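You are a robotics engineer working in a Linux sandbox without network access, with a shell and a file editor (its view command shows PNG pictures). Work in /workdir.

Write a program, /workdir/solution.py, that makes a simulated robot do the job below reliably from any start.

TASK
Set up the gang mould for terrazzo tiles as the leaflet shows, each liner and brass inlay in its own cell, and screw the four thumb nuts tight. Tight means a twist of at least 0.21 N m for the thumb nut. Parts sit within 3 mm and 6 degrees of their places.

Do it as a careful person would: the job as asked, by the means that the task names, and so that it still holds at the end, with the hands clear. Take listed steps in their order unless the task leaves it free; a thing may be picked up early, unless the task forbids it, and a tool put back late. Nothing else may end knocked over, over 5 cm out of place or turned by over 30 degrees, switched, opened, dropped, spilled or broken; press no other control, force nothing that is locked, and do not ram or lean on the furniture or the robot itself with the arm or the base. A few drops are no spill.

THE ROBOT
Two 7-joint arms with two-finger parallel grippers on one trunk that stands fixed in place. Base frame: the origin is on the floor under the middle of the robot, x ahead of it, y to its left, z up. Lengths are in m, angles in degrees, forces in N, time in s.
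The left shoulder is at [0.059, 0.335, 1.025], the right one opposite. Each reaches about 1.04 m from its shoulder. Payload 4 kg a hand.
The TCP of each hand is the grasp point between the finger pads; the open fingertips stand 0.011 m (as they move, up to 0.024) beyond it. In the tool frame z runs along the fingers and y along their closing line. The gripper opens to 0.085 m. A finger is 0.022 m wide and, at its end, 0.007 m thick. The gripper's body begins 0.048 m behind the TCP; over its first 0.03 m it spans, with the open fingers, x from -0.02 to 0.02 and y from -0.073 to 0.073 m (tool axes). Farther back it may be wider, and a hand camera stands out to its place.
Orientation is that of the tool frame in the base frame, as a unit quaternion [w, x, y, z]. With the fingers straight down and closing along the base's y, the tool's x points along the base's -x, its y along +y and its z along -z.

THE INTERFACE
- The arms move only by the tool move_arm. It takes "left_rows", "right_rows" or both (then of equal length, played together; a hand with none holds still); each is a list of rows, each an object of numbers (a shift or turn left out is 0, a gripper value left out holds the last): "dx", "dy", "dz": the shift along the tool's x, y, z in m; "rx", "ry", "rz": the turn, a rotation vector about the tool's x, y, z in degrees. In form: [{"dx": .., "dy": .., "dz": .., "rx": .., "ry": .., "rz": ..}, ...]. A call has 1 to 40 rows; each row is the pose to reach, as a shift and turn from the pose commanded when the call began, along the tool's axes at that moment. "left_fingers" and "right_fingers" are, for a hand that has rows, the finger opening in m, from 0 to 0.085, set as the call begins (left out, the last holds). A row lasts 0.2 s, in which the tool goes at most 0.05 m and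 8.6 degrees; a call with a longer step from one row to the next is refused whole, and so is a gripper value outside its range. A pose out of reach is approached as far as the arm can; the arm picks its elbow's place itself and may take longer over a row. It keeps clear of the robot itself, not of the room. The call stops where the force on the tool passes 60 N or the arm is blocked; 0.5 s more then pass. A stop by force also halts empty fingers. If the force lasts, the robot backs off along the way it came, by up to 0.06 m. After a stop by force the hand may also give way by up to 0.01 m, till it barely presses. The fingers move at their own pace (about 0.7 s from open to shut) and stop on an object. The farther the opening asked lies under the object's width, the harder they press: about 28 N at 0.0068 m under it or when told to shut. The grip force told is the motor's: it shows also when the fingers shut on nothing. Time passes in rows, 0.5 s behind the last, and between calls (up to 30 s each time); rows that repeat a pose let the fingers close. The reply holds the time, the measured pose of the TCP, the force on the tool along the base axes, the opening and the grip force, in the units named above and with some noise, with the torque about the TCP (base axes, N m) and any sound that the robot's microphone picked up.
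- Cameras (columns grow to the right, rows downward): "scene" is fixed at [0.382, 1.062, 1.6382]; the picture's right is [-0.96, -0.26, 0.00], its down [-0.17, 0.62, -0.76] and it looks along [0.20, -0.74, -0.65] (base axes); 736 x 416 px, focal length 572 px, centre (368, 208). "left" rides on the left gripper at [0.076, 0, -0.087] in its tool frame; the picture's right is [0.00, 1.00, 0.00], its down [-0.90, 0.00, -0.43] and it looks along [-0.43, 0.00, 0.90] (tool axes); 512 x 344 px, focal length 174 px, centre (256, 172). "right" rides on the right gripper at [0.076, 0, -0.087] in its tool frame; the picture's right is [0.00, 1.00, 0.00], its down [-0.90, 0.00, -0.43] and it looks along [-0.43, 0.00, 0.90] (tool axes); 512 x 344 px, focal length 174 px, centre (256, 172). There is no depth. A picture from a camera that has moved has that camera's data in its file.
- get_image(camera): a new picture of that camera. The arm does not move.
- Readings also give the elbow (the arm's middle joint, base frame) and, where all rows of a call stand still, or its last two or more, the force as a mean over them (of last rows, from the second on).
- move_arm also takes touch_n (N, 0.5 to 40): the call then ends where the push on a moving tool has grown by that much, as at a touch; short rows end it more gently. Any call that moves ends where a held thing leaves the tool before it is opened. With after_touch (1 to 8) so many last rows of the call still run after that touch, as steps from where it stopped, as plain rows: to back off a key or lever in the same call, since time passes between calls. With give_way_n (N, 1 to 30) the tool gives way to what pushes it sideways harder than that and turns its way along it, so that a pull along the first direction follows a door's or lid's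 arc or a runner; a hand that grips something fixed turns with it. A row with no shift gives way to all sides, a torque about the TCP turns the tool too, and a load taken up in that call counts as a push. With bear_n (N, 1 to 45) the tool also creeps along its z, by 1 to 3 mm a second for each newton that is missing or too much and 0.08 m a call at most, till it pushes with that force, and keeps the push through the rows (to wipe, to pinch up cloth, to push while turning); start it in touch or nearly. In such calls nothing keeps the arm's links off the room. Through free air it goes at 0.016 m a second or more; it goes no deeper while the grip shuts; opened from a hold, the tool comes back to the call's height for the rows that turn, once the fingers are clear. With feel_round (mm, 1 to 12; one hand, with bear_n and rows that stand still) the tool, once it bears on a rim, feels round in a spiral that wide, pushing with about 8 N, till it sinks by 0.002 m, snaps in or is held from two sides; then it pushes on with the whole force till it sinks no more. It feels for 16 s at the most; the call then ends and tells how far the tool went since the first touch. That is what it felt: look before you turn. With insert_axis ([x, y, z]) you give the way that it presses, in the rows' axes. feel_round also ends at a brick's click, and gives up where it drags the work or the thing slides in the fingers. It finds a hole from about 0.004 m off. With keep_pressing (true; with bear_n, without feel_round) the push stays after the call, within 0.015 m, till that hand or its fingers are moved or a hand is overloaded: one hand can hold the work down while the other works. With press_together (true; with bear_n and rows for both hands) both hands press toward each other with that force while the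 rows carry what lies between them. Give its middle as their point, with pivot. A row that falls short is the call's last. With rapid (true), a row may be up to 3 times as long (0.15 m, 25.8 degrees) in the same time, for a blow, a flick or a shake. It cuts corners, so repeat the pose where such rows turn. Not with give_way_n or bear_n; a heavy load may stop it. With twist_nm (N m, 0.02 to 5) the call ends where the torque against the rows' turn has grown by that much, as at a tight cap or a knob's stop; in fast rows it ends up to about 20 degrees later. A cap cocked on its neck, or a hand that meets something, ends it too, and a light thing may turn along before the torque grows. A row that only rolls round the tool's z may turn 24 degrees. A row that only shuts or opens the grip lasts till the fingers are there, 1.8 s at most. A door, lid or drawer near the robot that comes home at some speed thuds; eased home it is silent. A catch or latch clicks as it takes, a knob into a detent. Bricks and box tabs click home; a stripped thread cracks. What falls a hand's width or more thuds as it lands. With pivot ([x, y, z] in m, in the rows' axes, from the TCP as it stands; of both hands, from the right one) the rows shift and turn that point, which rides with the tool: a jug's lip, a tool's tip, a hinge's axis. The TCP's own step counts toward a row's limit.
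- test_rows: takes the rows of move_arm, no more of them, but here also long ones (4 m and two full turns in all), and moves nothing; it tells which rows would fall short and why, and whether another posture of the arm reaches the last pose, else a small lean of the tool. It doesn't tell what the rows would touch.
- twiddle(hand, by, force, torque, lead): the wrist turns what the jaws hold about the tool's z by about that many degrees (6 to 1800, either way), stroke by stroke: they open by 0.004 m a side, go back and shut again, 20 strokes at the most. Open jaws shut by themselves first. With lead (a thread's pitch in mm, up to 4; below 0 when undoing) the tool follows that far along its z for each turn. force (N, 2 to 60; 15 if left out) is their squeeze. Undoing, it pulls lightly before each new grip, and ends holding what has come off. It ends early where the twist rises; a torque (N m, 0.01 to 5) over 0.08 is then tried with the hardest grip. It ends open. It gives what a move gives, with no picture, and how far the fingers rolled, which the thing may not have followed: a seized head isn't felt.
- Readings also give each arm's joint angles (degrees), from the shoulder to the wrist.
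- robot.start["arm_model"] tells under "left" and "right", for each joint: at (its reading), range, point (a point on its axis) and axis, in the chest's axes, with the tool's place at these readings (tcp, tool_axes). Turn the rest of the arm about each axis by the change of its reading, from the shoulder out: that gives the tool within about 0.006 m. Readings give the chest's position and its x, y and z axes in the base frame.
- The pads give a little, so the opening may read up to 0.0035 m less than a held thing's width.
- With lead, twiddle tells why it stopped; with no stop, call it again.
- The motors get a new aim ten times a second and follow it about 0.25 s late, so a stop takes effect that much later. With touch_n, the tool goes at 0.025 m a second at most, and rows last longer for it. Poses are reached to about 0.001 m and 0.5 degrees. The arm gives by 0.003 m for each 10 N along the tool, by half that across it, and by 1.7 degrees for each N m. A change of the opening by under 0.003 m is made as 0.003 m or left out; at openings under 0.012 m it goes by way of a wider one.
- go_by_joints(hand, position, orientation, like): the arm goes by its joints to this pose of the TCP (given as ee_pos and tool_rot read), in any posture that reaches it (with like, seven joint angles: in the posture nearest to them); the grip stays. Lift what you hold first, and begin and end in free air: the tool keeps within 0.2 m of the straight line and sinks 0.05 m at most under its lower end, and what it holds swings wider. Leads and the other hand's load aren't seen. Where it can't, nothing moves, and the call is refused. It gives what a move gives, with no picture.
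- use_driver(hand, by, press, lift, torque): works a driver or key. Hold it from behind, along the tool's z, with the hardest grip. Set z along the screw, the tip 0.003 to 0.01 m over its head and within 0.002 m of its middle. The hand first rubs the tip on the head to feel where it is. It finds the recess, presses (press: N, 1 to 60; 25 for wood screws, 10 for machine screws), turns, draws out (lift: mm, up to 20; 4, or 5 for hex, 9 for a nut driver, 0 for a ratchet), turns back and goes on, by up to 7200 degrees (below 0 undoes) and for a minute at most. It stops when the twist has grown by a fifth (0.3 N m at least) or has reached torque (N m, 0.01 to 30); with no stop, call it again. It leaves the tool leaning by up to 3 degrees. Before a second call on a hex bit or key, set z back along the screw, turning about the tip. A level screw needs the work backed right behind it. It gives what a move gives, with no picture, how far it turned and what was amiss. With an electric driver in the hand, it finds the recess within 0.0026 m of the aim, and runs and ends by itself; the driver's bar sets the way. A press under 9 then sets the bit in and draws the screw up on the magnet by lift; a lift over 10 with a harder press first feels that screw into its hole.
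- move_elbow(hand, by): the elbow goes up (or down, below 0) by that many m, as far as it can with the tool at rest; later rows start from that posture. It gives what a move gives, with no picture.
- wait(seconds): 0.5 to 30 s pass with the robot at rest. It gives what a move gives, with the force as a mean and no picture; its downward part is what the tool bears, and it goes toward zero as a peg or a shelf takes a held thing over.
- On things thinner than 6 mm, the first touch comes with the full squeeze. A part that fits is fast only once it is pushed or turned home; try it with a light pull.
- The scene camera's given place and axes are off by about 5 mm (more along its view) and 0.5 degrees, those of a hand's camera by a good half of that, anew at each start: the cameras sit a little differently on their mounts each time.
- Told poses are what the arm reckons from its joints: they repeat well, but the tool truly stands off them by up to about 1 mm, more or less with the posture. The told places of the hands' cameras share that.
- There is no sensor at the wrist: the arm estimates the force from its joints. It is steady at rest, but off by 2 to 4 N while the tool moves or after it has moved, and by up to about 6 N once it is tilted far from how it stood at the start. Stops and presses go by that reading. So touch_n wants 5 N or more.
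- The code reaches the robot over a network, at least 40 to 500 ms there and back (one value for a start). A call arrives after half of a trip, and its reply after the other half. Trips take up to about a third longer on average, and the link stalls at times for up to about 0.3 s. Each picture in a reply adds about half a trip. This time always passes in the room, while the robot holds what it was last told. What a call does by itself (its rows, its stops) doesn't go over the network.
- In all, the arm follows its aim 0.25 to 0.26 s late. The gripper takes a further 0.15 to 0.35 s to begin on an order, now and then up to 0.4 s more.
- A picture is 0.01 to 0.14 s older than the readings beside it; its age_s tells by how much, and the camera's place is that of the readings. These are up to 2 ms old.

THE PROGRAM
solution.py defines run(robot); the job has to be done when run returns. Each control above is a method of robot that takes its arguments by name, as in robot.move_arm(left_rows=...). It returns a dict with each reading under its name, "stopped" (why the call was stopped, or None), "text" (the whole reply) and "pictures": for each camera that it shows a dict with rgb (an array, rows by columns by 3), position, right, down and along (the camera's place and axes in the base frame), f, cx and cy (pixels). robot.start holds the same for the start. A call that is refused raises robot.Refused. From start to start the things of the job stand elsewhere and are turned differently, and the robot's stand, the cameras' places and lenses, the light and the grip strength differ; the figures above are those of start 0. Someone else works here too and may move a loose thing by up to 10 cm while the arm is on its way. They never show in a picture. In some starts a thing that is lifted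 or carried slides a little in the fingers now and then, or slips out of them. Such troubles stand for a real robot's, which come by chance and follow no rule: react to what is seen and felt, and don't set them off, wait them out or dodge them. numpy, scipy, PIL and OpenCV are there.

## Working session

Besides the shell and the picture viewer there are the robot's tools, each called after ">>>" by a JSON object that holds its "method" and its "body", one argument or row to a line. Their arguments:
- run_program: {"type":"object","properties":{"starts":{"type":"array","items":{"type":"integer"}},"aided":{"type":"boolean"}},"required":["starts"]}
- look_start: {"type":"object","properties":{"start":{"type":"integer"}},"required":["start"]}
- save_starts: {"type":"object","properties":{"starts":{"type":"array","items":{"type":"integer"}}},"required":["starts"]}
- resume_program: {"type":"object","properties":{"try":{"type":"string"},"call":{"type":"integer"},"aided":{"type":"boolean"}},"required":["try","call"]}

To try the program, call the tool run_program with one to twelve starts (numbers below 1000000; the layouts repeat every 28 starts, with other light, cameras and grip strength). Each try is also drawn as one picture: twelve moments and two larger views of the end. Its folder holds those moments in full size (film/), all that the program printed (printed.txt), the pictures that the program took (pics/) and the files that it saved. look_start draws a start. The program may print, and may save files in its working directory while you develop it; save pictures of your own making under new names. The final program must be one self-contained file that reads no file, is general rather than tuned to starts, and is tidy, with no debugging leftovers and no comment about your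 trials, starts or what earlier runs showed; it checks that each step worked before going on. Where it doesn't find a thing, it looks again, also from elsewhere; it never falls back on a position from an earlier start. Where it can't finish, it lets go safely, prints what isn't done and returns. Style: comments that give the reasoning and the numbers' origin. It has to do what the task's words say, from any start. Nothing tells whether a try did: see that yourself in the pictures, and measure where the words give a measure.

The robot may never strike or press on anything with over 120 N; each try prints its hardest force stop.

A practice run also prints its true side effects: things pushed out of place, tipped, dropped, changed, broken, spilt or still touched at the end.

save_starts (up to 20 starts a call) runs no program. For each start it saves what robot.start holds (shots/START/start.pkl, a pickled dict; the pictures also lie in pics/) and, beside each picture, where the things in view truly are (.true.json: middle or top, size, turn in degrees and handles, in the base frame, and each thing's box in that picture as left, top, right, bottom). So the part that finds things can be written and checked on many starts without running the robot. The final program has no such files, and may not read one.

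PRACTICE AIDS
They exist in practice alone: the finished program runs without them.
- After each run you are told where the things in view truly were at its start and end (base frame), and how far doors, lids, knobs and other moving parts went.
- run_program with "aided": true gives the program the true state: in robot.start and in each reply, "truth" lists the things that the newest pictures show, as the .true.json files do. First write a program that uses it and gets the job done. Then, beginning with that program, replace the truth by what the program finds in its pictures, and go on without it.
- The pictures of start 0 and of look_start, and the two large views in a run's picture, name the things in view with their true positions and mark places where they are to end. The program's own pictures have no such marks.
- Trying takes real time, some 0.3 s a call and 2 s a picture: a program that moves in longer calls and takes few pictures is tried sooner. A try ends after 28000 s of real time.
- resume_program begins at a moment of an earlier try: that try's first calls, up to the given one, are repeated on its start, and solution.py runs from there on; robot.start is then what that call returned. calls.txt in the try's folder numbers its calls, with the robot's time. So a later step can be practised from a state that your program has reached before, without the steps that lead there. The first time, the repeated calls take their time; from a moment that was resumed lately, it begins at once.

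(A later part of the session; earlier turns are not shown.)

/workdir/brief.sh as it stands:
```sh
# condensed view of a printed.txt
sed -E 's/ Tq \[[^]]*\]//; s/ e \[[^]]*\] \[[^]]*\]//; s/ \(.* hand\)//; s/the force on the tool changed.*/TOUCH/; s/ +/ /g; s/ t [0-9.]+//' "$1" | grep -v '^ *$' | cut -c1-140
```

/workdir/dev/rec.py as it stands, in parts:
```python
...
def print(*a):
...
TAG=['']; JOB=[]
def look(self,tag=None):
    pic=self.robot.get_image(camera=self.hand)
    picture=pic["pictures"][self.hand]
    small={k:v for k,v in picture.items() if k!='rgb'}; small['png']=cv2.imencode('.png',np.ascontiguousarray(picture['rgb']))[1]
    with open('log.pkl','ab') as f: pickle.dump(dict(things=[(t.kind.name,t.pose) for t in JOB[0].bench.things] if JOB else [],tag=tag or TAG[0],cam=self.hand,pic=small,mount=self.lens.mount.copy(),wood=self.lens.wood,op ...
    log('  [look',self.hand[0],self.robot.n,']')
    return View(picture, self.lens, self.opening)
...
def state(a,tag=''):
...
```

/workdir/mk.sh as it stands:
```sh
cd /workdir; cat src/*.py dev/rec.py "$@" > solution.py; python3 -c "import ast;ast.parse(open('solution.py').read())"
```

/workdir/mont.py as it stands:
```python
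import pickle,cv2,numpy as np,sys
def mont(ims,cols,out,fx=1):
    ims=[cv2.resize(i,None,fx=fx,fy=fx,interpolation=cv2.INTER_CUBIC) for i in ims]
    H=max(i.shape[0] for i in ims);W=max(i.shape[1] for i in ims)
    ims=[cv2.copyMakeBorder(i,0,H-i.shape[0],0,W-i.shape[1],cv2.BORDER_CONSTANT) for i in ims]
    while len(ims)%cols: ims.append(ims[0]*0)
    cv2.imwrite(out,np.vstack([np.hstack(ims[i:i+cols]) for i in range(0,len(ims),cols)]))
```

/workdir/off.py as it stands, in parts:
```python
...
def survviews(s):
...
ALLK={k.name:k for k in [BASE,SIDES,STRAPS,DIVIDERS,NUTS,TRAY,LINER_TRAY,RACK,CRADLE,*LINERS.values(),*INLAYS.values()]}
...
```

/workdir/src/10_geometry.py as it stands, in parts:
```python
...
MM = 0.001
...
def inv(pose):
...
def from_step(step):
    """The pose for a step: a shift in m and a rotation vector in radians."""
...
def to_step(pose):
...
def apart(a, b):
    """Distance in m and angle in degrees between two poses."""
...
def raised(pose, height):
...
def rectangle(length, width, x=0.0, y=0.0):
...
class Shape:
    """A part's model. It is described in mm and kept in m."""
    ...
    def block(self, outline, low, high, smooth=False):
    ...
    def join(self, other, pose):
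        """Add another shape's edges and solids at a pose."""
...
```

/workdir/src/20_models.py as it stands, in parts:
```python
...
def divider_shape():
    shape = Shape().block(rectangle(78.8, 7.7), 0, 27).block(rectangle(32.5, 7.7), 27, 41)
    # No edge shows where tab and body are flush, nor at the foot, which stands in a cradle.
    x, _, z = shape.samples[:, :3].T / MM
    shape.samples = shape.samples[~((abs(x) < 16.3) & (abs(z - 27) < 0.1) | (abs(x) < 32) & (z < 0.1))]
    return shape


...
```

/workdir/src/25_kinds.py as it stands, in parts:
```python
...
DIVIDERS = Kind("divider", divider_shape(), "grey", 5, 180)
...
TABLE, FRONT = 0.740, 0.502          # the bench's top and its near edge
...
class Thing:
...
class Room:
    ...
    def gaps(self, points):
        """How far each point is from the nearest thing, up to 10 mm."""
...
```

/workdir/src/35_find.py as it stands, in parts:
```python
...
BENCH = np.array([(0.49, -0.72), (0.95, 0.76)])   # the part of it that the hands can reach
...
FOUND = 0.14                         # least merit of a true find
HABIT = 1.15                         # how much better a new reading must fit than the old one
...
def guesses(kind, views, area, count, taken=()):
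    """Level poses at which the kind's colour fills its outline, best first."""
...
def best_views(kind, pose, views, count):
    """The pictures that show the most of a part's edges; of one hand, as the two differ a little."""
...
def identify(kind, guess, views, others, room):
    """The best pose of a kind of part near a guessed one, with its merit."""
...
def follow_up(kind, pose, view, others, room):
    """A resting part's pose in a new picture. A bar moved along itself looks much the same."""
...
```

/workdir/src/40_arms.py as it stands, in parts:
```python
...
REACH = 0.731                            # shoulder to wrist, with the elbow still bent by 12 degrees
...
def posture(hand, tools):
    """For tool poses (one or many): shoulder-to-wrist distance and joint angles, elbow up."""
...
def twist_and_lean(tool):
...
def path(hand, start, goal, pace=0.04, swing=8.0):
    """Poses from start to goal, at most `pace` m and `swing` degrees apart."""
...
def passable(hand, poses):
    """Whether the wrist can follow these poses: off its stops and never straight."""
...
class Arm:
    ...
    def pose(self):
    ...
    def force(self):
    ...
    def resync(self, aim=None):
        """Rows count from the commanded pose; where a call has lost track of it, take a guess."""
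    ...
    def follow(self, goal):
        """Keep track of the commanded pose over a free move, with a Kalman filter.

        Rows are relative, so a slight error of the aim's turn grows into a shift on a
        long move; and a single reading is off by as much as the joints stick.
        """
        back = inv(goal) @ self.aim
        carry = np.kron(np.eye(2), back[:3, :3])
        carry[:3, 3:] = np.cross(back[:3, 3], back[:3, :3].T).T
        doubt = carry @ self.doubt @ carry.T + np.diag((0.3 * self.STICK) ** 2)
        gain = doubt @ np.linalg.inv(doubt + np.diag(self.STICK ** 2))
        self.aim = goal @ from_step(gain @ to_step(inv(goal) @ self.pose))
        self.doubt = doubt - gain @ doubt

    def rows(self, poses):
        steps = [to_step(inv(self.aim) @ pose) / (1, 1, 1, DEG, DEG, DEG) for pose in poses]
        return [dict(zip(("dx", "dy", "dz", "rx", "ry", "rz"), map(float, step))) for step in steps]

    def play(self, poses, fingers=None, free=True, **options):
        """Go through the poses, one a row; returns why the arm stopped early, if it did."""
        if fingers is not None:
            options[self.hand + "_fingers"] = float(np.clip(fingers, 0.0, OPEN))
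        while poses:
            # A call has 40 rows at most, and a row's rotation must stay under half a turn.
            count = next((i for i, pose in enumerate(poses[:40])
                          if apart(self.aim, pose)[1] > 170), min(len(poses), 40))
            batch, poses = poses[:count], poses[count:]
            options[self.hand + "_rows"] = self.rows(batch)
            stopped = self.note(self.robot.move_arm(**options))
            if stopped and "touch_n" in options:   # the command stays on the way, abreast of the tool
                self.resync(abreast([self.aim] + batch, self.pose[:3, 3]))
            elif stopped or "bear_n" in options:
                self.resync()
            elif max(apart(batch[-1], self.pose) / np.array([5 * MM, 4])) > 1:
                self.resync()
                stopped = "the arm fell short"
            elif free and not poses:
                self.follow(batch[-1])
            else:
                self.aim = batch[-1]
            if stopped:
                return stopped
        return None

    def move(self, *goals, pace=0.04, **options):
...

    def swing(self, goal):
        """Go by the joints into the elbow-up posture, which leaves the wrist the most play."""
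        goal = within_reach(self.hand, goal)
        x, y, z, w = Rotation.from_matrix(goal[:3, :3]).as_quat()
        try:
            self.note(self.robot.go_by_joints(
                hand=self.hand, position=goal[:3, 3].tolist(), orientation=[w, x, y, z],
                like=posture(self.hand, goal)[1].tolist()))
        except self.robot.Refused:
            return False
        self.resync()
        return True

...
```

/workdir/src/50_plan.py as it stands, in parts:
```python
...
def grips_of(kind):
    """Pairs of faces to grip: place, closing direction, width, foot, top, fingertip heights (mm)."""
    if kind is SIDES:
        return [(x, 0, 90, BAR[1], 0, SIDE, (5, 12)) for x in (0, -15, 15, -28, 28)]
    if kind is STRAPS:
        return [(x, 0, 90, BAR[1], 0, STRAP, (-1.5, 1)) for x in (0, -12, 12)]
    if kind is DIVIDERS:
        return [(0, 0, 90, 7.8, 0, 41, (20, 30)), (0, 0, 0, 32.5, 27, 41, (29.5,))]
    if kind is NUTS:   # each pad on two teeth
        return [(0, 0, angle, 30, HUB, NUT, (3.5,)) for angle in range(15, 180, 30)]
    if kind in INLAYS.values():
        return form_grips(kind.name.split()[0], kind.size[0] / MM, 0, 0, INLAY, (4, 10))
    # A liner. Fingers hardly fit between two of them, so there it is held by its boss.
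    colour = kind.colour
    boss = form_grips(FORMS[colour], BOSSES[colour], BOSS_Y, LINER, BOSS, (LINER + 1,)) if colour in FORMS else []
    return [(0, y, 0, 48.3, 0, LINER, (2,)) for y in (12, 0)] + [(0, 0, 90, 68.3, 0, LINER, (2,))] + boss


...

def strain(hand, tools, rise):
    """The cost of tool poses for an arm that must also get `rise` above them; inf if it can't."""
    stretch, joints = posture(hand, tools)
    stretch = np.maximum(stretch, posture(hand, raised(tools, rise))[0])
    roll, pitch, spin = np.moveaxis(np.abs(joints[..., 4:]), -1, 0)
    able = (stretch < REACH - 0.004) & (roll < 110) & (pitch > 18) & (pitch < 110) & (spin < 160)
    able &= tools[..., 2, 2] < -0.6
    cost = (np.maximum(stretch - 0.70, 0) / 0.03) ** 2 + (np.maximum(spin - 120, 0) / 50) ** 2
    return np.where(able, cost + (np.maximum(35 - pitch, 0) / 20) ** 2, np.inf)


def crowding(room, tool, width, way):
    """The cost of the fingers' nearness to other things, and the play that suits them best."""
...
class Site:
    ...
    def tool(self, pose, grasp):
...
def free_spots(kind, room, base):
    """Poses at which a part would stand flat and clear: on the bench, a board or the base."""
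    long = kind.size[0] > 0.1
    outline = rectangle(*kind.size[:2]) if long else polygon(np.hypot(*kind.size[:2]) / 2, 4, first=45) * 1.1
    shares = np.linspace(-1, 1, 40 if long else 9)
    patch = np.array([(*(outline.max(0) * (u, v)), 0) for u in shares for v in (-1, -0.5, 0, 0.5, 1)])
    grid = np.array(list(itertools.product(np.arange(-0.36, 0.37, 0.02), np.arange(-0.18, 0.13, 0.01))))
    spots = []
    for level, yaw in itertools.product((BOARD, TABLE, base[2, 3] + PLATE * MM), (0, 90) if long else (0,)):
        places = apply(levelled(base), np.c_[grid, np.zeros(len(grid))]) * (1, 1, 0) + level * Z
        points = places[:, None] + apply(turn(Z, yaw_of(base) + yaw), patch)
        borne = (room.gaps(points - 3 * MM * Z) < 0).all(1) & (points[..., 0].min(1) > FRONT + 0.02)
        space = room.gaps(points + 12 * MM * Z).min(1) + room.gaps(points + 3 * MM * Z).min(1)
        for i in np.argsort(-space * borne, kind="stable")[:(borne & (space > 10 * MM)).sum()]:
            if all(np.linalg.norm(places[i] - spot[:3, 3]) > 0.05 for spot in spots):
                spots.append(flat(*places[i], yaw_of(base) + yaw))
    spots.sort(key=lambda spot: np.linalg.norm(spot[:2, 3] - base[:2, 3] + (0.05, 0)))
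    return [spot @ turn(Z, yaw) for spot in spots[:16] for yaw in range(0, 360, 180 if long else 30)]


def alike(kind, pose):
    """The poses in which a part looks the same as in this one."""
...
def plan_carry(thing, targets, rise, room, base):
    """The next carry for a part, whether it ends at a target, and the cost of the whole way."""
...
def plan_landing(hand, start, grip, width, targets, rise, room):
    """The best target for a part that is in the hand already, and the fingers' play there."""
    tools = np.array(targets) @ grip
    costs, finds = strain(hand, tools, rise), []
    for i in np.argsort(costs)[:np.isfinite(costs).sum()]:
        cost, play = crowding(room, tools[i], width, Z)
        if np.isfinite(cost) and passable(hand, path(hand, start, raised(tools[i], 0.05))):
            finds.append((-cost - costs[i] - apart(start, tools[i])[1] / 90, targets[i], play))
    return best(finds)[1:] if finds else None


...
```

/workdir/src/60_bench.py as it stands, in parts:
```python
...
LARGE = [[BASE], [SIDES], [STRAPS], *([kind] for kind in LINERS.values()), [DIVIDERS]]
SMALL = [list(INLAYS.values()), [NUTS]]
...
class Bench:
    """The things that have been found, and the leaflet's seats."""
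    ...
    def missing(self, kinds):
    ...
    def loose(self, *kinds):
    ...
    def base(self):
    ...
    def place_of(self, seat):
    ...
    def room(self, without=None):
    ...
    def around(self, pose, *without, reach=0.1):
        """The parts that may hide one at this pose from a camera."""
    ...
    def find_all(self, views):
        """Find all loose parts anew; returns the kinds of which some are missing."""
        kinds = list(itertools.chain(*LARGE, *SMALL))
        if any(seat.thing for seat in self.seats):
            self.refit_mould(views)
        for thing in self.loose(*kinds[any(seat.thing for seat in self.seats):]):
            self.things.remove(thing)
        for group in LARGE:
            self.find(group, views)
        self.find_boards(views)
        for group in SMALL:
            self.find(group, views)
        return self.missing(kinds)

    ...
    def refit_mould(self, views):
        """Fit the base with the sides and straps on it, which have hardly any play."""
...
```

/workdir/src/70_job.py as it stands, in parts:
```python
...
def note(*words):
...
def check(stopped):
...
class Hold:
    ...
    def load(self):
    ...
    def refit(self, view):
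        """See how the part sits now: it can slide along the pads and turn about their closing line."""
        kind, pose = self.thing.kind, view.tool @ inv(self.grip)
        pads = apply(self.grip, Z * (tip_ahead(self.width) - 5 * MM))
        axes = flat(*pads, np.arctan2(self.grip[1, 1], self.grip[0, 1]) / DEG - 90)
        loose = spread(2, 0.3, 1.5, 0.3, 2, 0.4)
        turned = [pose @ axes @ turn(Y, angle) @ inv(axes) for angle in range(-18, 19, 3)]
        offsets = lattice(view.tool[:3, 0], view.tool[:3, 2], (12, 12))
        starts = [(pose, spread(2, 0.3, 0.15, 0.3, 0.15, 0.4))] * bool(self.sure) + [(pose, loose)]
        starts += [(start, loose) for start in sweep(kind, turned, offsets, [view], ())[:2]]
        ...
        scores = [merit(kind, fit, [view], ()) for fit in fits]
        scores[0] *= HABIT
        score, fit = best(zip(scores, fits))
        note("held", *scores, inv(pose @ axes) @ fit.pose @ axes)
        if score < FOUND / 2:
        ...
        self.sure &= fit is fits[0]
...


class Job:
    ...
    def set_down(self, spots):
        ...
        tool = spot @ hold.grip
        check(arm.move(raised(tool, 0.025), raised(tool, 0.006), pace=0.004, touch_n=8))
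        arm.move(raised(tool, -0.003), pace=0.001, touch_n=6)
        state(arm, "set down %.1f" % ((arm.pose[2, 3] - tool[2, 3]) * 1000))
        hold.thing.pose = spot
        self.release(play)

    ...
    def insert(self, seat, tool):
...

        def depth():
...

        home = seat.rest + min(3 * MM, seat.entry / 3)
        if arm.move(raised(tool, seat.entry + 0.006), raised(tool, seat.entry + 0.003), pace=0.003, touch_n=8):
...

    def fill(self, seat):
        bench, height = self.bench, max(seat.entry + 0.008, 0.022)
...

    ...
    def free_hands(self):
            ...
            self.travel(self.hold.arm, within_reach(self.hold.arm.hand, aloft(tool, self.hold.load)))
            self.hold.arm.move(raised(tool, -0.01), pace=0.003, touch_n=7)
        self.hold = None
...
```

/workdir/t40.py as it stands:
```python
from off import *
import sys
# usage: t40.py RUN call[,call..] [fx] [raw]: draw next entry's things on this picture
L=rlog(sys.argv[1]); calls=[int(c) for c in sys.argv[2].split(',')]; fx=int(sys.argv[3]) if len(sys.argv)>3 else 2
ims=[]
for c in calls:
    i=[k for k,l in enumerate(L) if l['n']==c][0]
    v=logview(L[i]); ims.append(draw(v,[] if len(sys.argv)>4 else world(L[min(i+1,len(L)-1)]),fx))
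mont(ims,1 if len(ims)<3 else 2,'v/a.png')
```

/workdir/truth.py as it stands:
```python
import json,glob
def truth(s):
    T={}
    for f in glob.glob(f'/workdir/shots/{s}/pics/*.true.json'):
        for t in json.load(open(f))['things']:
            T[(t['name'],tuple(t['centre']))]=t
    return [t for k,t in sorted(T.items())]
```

```bash
cd /workdir && grep -rh -B3 -A3 'out of reach' runs/0*/printed.txt | cut -c1-400 | head -20; grep -n 'look\|plan\|held' runs/021_start0/trace.txt | sed -n '/divider 2/,/divider 4/p' | grep -v 'look [lr] 2[89]\|look [lr] 30' | cut -c1-100; python3 t40.py 021_start0 345,353,357,368 2
```

```text
left_gripper_force: 0.0
left_joint angles: [17.0, 67.5, -32.3, 1.3, 32.1, 111.0, 162.2]
left_elbow: [0.4319, 0.223, 1.189]
left hand out of reach, approached as far as the arm can: row 6 (row 6: joint 4 at its end (1 is at the shoulder); short by 0.041 m and 0.0 degrees)
right_ee_pos: [0.4726, -0.2679, 1.0203]
right_tool_rot: [0.0, 0.001, 1.0, 0.001]
right_force: [0.0, -0.1, -0.1]
--
left joints allow a turn about the tool's z of: [10.0, -330.0]
chest position: [0.0002, -0.0, 1.0249]
chest axes: [[1.0, 0.0, 0.0], [0.0, 1.0, 0.0], [0.0, 0.0, 1.0]]
dict_keys(['stopped', 'text', 'time_s', 'left_ee_pos', 'left_tool_rot', 'left_force', 'left_ft_torque', 'left_gripper_width', 'left_gripper_force', 'left_joint angles', 'left_elbow', 'left hand out of reach, approached as far as the arm can', 'right_ee_pos', 'right_tool_rot', 'right_force', 'right_ft_torque', 'right_gripper_width', 'right_gripper_force', 'right_joint angles', 'right_elbow', "left 
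taken dict_keys(['stopped', 'text', 'taken', 'truth', 'pictures']) 0.6026546955108643
move left [0.9493 0.1162 0.9788] err mm [-0.3 -0.1 -0.4] deg [-0.11 -0.09 -0.16] None [] F [-1.1, 0.1, 0.8] w 0.0853 J [9.0, 67.5, -32.0, 25.1, 41.3, 47.1, 162.7] t 5.9 1.18
move left [1.0238 0.2359 0.9127] err mm [-36.9 -58.8  32.7] deg [-0.19 -0.04  0.06] None [] F [-1.5, 0.3, 1.5] w 0.0853 J [7.4, 78.6, -61.0, 6.3, 63.4, 53.2, 175.2] t 9.4 1.38
186:  plan divider 2 left True 1.43 20.0 32.5 6.0 6.0
187:  [look l 233 ]
190:  [look l 241 ]
191:  held 0.45 0.43 0.46 0.39 [ 1.06 -0.06 -2.8  -0.03  2.23  0.  ]
192:  [look l 243 ]
193:  held 0.45 0.39 0.39 [-0.21 -0.05  0.65 -0.05 -0.99  0.14]
197:  [look l 249 ]
201:  plan divider 3 right True 1.21 15.0 7.8 6.0 6.0
202:  [look r 254 ]
205:  [look r 262 ]
206:  held 0.41 0.37 0.42 0.44 [-2.64 -0.    5.71  0.    0.35  0.03]
207:  [look r 264 ]
208:  held 0.45 0.35 0.31 [ 1.7   0.16 -3.    0.02 -0.62 -0.15]
209:  [look r 266 ]
210:  held 0.42 0.43 0.44 [-3.01 -0.08  1.89 -0.03 -3.51  0.13]
216:  [look r 275 ]
217:  held 0.39 0.5 0.47 [ 2.84 -0.06 -4.06  0.   -9.44  0.03]
218:  [look r 279 ]
219:  held 0.56 0.55 0.53 [-0.03 -0.01 -0.3   0.    0.23 -0.01]
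243:  plan divider 3 left True 0.87 10.0 7.8 6.0 6.0
244:  [look l 312 ]
247:  [look l 320 ]
248:  held 0.38 0.35 0.26 0.27 [-1.03  0.11  0.   -0.03 -0.01 -0.04]
252:  [look l 326 ]
256:  plan divider 4 right True 1.1 10.0 7.8 6.0 6.0
```

View /workdir/v/a.png

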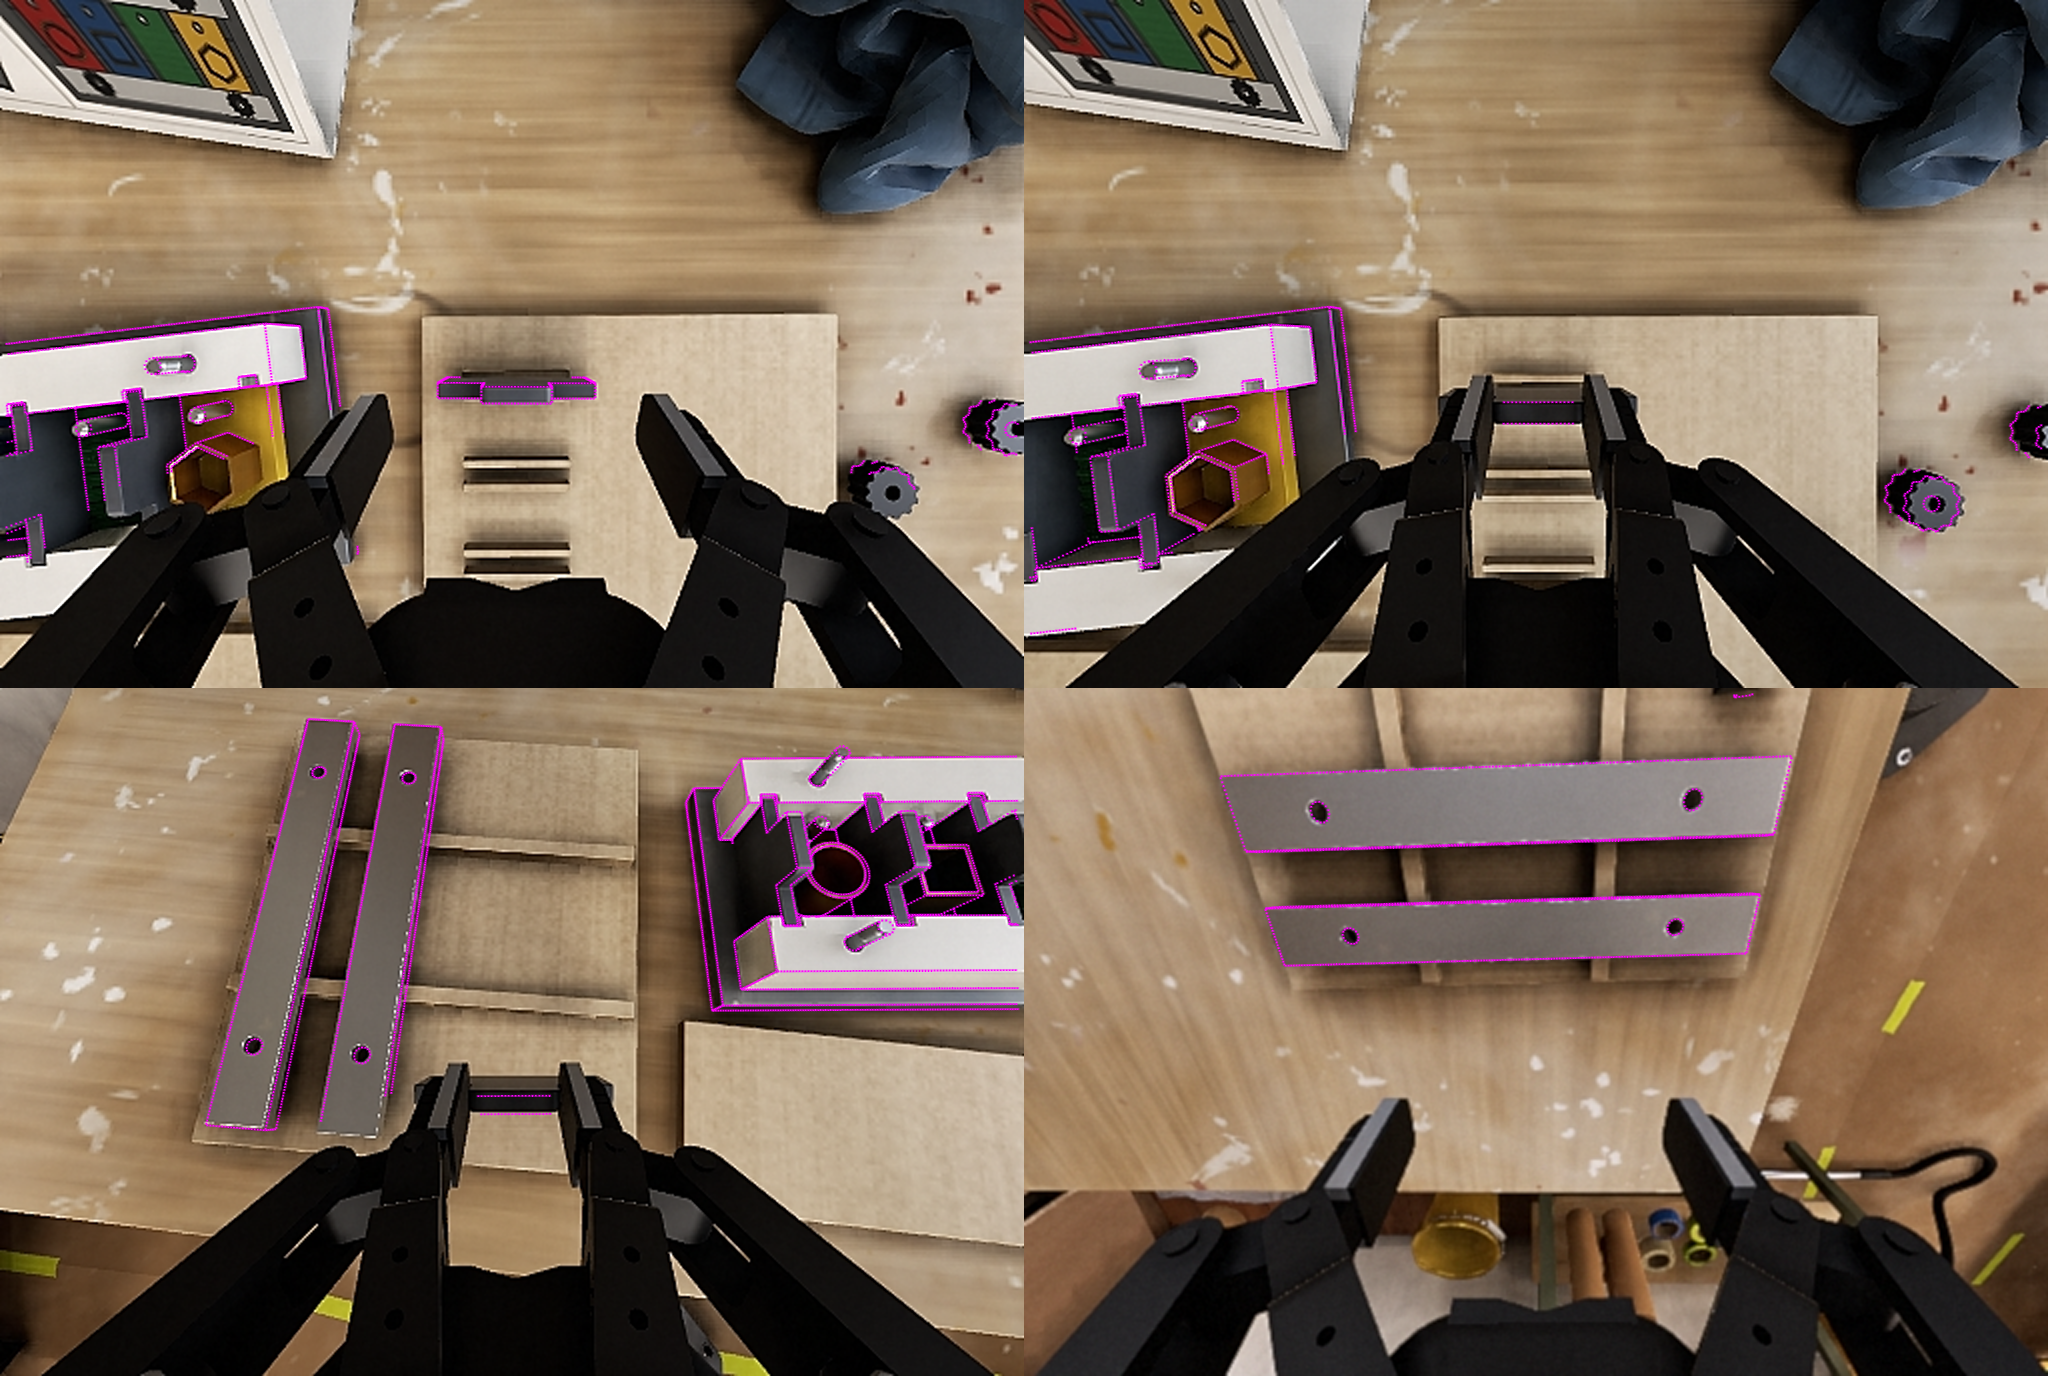

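```bash
cd /workdir; bash brief.sh runs/021_start7/trace.txt | grep -v 'look\|found' | sed -n 38,62p; cat >> off.py <<'E'
def loadck(f):
    d=pickle.load(open(f,'rb')); b=Bench()
    b.things=[Thing(ALLK[n],p) for n,p in d['things']]
    for s,i in zip(b.seats,d['seats']): s.thing=None if i is None else b.things[i]
    return b
E
python3 - <<'E'
from off import *
b=loadck('runs/021_start0/ck_12.pkl'); seat=b.seats[13]; th=b.loose(DIVIDERS)[0]
targets=alike(seat.kind,b.place_of(seat))
c,d,cost=plan_carry(th,targets,seat.entry+0.005,b.room(th),b.base.pose)
print(c.hand,c.width,twist_and_lean(c.grip))
for r in (0.033,0.036): print(strain(c.hand,np.array(targets)@c.grip,r),posture(c.hand,raised(np.array(targets)@c.grip,r)))
print([crowding(b.room(th),t@c.grip,c.width,Z) for t in targets])
E
```

```text
!! 460 s: the arm fell short
!! While setting a part aside: the arm fell short
 missing slotted side
 missing slotted side
 missing slotted side
 plan slotted side, pin side left False 4.03 -0.0 30.2 6.0 6.0
 confirm slotted side 0.78 0.67 [ 0.7 -0.02 0. 0. 0. -0.14]
gripped 30.2 l [674.5 427.5 785.3] F [1.3 0.6 0.9] w 29.9 38.6 
 held 0.73 0.67 0.67 0.67 [-0.36 -0.06 0.54 0.04 0.51 0.07]
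!! 747 s: stopped in row 4: TOUCH
 held 0.77 0.67 0.66 [-0.1 -0. 0.49 0.07 0.06 -0.02]
!! While setting a part aside: stopped in row 3: TOUCH
 missing slotted side
 missing slotted side
 missing slotted side
 plan slotted side, pin side left False 4.03 -0.0 30.2 6.0 6.0
 confirm slotted side 0.78 0.68 [ 0.45 0.1 0. 0. 0. -0.14]
gripped 30.2 l [674.4 426.7 786.3] F [0.3 0.3 1.4] w 29.9 38.5 
!! 1042 s: the arm fell short
!! While setting a part aside: the arm fell short
 missing slotted side
 missing slotted side
 missing slotted side
 plan slotted side, pin side left False 4.02 -0.0 30.2 6.0 6.0
 confirm slotted side 0.8 0.69 [ 0.8 0.15 0. 0. 0. -0.19]
right 0.0325 (np.float64(89.99999999999999), array([ 0., 25.,  0.]))
[      inf 0.7876141] (array([0.79238827, 0.72662429]), array([[  30.49494401,   82.29955789,    0.        ,    1.91032004,   23.59148419,  105.19743804, -109.58362691],
       [  10.20569041,   74.97244688,    0.        ,   17.60529297,  -25.0067415 ,   86.11513372,   87.76695771]]))
[inf inf] (array([0.79275343, 0.72702248]), array([[  30.49494401,   82.08429715,    0.        ,    1.91032004,   23.61505696,  105.39469006, -109.49427079],
       [  10.20569041,   74.91665817,    0.        ,   17.18592342,  -24.99386261,   86.54577267,   87.56573264]]))
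[(np.float64(0.09307734357779739), 0.006), (np.float64(0.09307735122578074), 0.006)]
```

```bash
cd /workdir && cat t25.py; cat > t41.py <<'E'
from off import *
full=Shape().block(rectangle(78.8, 7.7), 0, 27).block(rectangle(32.5, 7.7), 27, 41)
x,_,z=full.samples[:,:3].T/MM; full.samples=full.samples[~((abs(x)<16.3)&(abs(z-27)<0.1))]
old=DIVIDERS.shape
for s in (0,1,2,3,7,11,13,14,19,22):
    V=survviews(s); out=[]
    for sh in (old,full):
        DIVIDERS.shape=sh; R=[]
        for g in guesses(DIVIDERS,V,BENCH,9): 
            R.append(identify(DIVIDERS,g,V,(),None))
        R.sort(key=lambda r:-r[0]); out.append(' '.join('%.2f'%r[0] for r in R[:7]))
    print(s,*out,sep=' | ')
E
python3 t41.py
```

```text
from off import *
from truth import truth
import time
KN={'gang mould base':BASE,'slotted side':SIDES,'clamp strap':STRAPS,'divider':DIVIDERS,'thumb nut':NUTS,**{k.name:k for k in LINERS.values()},**{k.name:k for k in INLAYS.values()}}
G=Bench.find.__globals__; _id=G['identify']; ALL=[]
def ident(k,*a):
    r=_id(k,*a); ALL.append((k,*r)); return r
G['identify']=ident
for s in map(int,sys.argv[1:]):
    V=[v for v in survviews(s) if v.tag=='survey']; b=Bench(); sc={}; t0=time.time(); ALL.clear()
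    G['note']=lambda *a:sc.setdefault(a[1],[]).append(round(a[2],2)) if a[0]=='found' else None
    b.find_all(V); GROUPS=LARGE+SMALL
    bad=[]
    for t in truth(s%28):
        C=b.all_of(KN[t['name']])
        if not C: continue
        c=min(C,key=lambda c:np.linalg.norm(c.middle-t['centre'])); d=np.linalg.norm(c.middle-t['centre'])*1e3
        if d>3.3 or abs(tilt_of(c.pose)-t['tilt'])>4: bad.append((t['name'],float(round(d,1)),round(tilt_of(c.pose)),t['tilt']))
    false={}
    for k,m,p in ALL:
        if all(np.linalg.norm(t.pose[:3,3]-p[:3,3])>.005 for t in b.all_of(k)): false[k.name]=max(false.get(k.name,0),m)
    pickle.dump([(t.kind.name,t.pose) for t in b.things],open(f'found_{s}.pkl','wb'))
    print(s,len(b.things),[k.name for G_ in GROUPS for k in b.missing(G_)],bad,round(time.time()-t0),'\n   ',' '.join(f"{k[:3]} {min(v)*100:.0f}/{false.get(k,0)*100:.0f}" for k,v in sorted(sc.items())),flush=True)
0 | 0.31 0.30 0.29 0.26 0.25 0.06 0.05 | 0.35 0.34 0.31 0.27 0.25 0.10 0.07
1 | 0.32 0.31 0.28 0.27 0.26 0.09 0.07 | 0.33 0.33 0.29 0.28 0.28 0.12 0.09
2 | 0.32 0.27 0.27 0.23 0.21 0.07 0.06 | 0.29 0.27 0.27 0.27 0.24 0.11 0.07
3 | 0.35 0.32 0.30 0.27 0.21 0.07 0.07 | 0.37 0.36 0.30 0.30 0.27 0.08 0.08
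7 | 0.33 0.29 0.28 0.26 0.21 0.06 0.06 | 0.33 0.32 0.29 0.28 0.24 0.06 0.05
11 | 0.37 0.34 0.33 0.28 0.27 0.08 0.07 | 0.40 0.38 0.37 0.35 0.34 0.08 0.08
13 | 0.35 0.32 0.32 0.26 0.22 0.06 0.06 | 0.39 0.36 0.32 0.30 0.25 0.09 0.08
14 | 0.35 0.32 0.29 0.28 0.18 0.05 0.04 | 0.38 0.33 0.32 0.32 0.27 0.07 0.07
19 | 0.32 0.25 0.20 0.20 0.19 0.08 0.08 | 0.36 0.26 0.25 0.23 0.21 0.10 0.07
22 | 0.35 0.31 0.31 0.30 0.25 0.07 0.07 | 0.37 0.34 0.33 0.33 0.28 0.11 0.07
```

```bash
cd /workdir && python3 - <<'E'
def sub(p,a,b):
    s=open(p).read(); assert s.count(a)==1,(p,a,s.count(a)); open(p,'w').write(s.replace(a,b))
sub('src/20_models.py','''    # No edge shows where tab and body are flush, nor at the foot, which stands in a cradle.
    x, _, z = shape.samples[:, :3].T / MM
    shape.samples = shape.samples[~((abs(x) < 16.3) & (abs(z - 27) < 0.1) | (abs(x) < 32) & (z < 0.1))]
''','''    x, _, z = shape.samples[:, :3].T / MM
    shape.samples = shape.samples[(abs(x) > 16.3) | (abs(z - 27) > 0.1)]   # tab and body are flush
''')
sub('src/50_plan.py','(0, 0, 0, 32.5, 27, 41, (29.5,))','(0, 0, 0, 34, 27, 41, (29.5,))')
sub('src/50_plan.py','''        borne = (room.gaps(points - 3 * MM * Z) < 0).all(1) & (points[..., 0].min(1) > FRONT + 0.02)
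''','''        borne = ((room.gaps(points - MM * Z) < 0) & (room.gaps(points + MM * Z) > 0)).all(1)
        borne &= points[..., 0].min(1) > FRONT + 0.02
''')
sub('src/50_plan.py','''def strain(hand, tools, rise):
    """The cost of tool poses for an arm that must also get `rise` above them; inf if it can't."""''','''def strain(hand, tools, rise, spare=4):
    """The cost of tool poses for an arm that must also get `rise` above them; inf if it can't.

    A plan keeps some mm and degrees to spare, for what a closer look will change.
    """''')
sub('src/50_plan.py','''    able = (stretch < REACH - 0.004) & (roll < 110) & (pitch > 18) & (pitch < 110) & (spin < 160)
    able &= tools[..., 2, 2] < -0.6
''','''    able = (stretch < REACH - spare * MM) & (tools[..., 2, 2] < -0.6)
    able &= np.max([roll - 114, 14 - pitch, pitch - 114, spin - 164], 0) < -spare
''')
sub('src/50_plan.py','''    costs, finds = strain(hand, tools, rise), []
    for i in np.argsort(costs)[:np.isfinite(costs).sum()]:
        cost, play = crowding(room, tools[i], width, Z)
        if np.isfinite(cost) and passable(hand, path(hand, start, raised(tools[i], 0.05))):
            finds.append((-cost - costs[i] - apart(start, tools[i])[1] / 90, targets[i], play))
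''','''    costs, finds = strain(hand, tools, rise, 0), []
    for i in np.argsort(costs)[:np.isfinite(costs).sum()]:
        cost, play = crowding(room, tools[i], width, Z)
        if passable(hand, path(hand, start, raised(tools[i], 0.05))):   # a tight place is left to the touch
            finds.append((-min(cost, 50) - costs[i] - apart(start, tools[i])[1] / 90, targets[i], max(play, 0.0016)))
''')
sub('src/40_arms.py','''        self.aim = goal @ from_step(gain @ to_step(inv(goal) @ self.pose))
        self.doubt = doubt - gain @ doubt
''','''        self.aim = goal @ from_step(gain @ to_step(inv(goal) @ self.pose))
        self.doubt = doubt - gain @ doubt
        if self.is_off(goal):
            self.resync()

    def is_off(self, goal):
        return max(apart(goal, self.pose) / np.array([3 * MM, 2])) > 1
''')
sub('src/40_arms.py','''            elif max(apart(batch[-1], self.pose) / np.array([5 * MM, 4])) > 1:
''','''            elif "out of reach" in self.readings["text"] and self.is_off(batch[-1]):
''')
sub('src/40_arms.py','''    def swing(self, goal):''','''    def press(self, *goals, pace, force):
        """A move that may end in contact; tells whether the push grew to this force."""
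        return self.move(*goals, pace=pace, touch_n=force, free=False)

    def swing(self, goal):''')
p='src/70_job.py'
s=open(p).read()
a=s.index('        home = seat.rest + min(3'); b=s.index('    def fill(self, seat):')
s=s[:a]+'''        if arm.press(raised(tool, seat.entry + 0.006), raised(tool, seat.entry + 0.003), pace=0.003, force=8):
            return False
        if not arm.press(raised(tool, max(seat.entry - 0.009, -0.002)), pace=0.001, force=6):
            arm.press(raised(tool, -0.003), pace=0.002, force=7)
        state(arm, "down %.1f" % (depth() * 1000))
        home = seat.rest + min(3 * MM, seat.entry / 3)
        for push in (8, 8, 15):   # a rim may hold it up, then the shoulder below a stud's thread
            if depth() > home and not self.hold.lost:
                arm.play([arm.aim] * 3, bear_n=push, feel_round=3, insert_axis=(-arm.aim[2, :3]).tolist())
                state(arm, "felt %.1f %s" % (depth() * 1000, (arm.pose[:2, 3] - tool[:2, 3]).round(4) * 1000))
        return depth() < home and not self.hold.lost

'''+s[b:]
open(p,'w').write(s)
sub(p,'''        check(arm.move(raised(tool, 0.025), raised(tool, 0.006), pace=0.004, touch_n=8))
        arm.move(raised(tool, -0.003), pace=0.001, touch_n=6)
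''','''        check(arm.press(raised(tool, 0.025), raised(tool, 0.006), pace=0.004, force=8))
        arm.press(raised(tool, -0.003), pace=0.001, force=6)
''')
sub(p,"self.hold.arm.move(raised(tool, -0.01), pace=0.003, touch_n=7)","self.hold.arm.press(raised(tool, -0.01), pace=0.003, force=7)")
sub(p,"        scores[0] *= HABIT\n","        scores[0] *= 1.5 if self.sure else HABIT\n")
sub('src/60_bench.py','''        """Find all loose parts anew; returns the kinds of which some are missing."""
        kinds = list(itertools.chain(*LARGE, *SMALL))
        if any(seat.thing for seat in self.seats):
            self.refit_mould(views)
        for thing in self.loose(*kinds[any(seat.thing for seat in self.seats):]):
            self.things.remove(thing)
''','''        """Check the known parts and look for all others; returns the kinds of which some are missing."""
        kinds = list(itertools.chain(*LARGE, *SMALL))
        if any(seat.thing for seat in self.seats):
            self.refit_mould(views)
        for thing in self.loose(*kinds[any(seat.thing for seat in self.seats):]):
            kind, near = thing.kind, best_views(thing.kind, thing.pose, views, 1)
            others, room, score = self.around(thing.pose, thing), self.room(thing), 0.0
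            if near:
                score, thing.pose = follow_up(kind, thing.pose, near[0], others, room)
            if score < 1.5 * FOUND:
                note("gone", kind.name, score)
                self.things.remove(thing)
''')
sub('dev/rec.py',"tag=tag or TAG[0],","tag=tag or TAG[0],held=(JOB[0].hold.thing.kind.name,JOB[0].hold.grip,JOB[0].hold.sure) if JOB and JOB[0].hold else None,")
E
grep -n "def note" -A5 src/40_arms.py; bash mk.sh dev/full.py
```

```text
119:    def note(self, reply):
120-        for hand in HANDS:
121-            self.readings.pop(hand + "_mean force", None)
122-        self.readings.update(reply)
123-        return reply["stopped"]
124-
```

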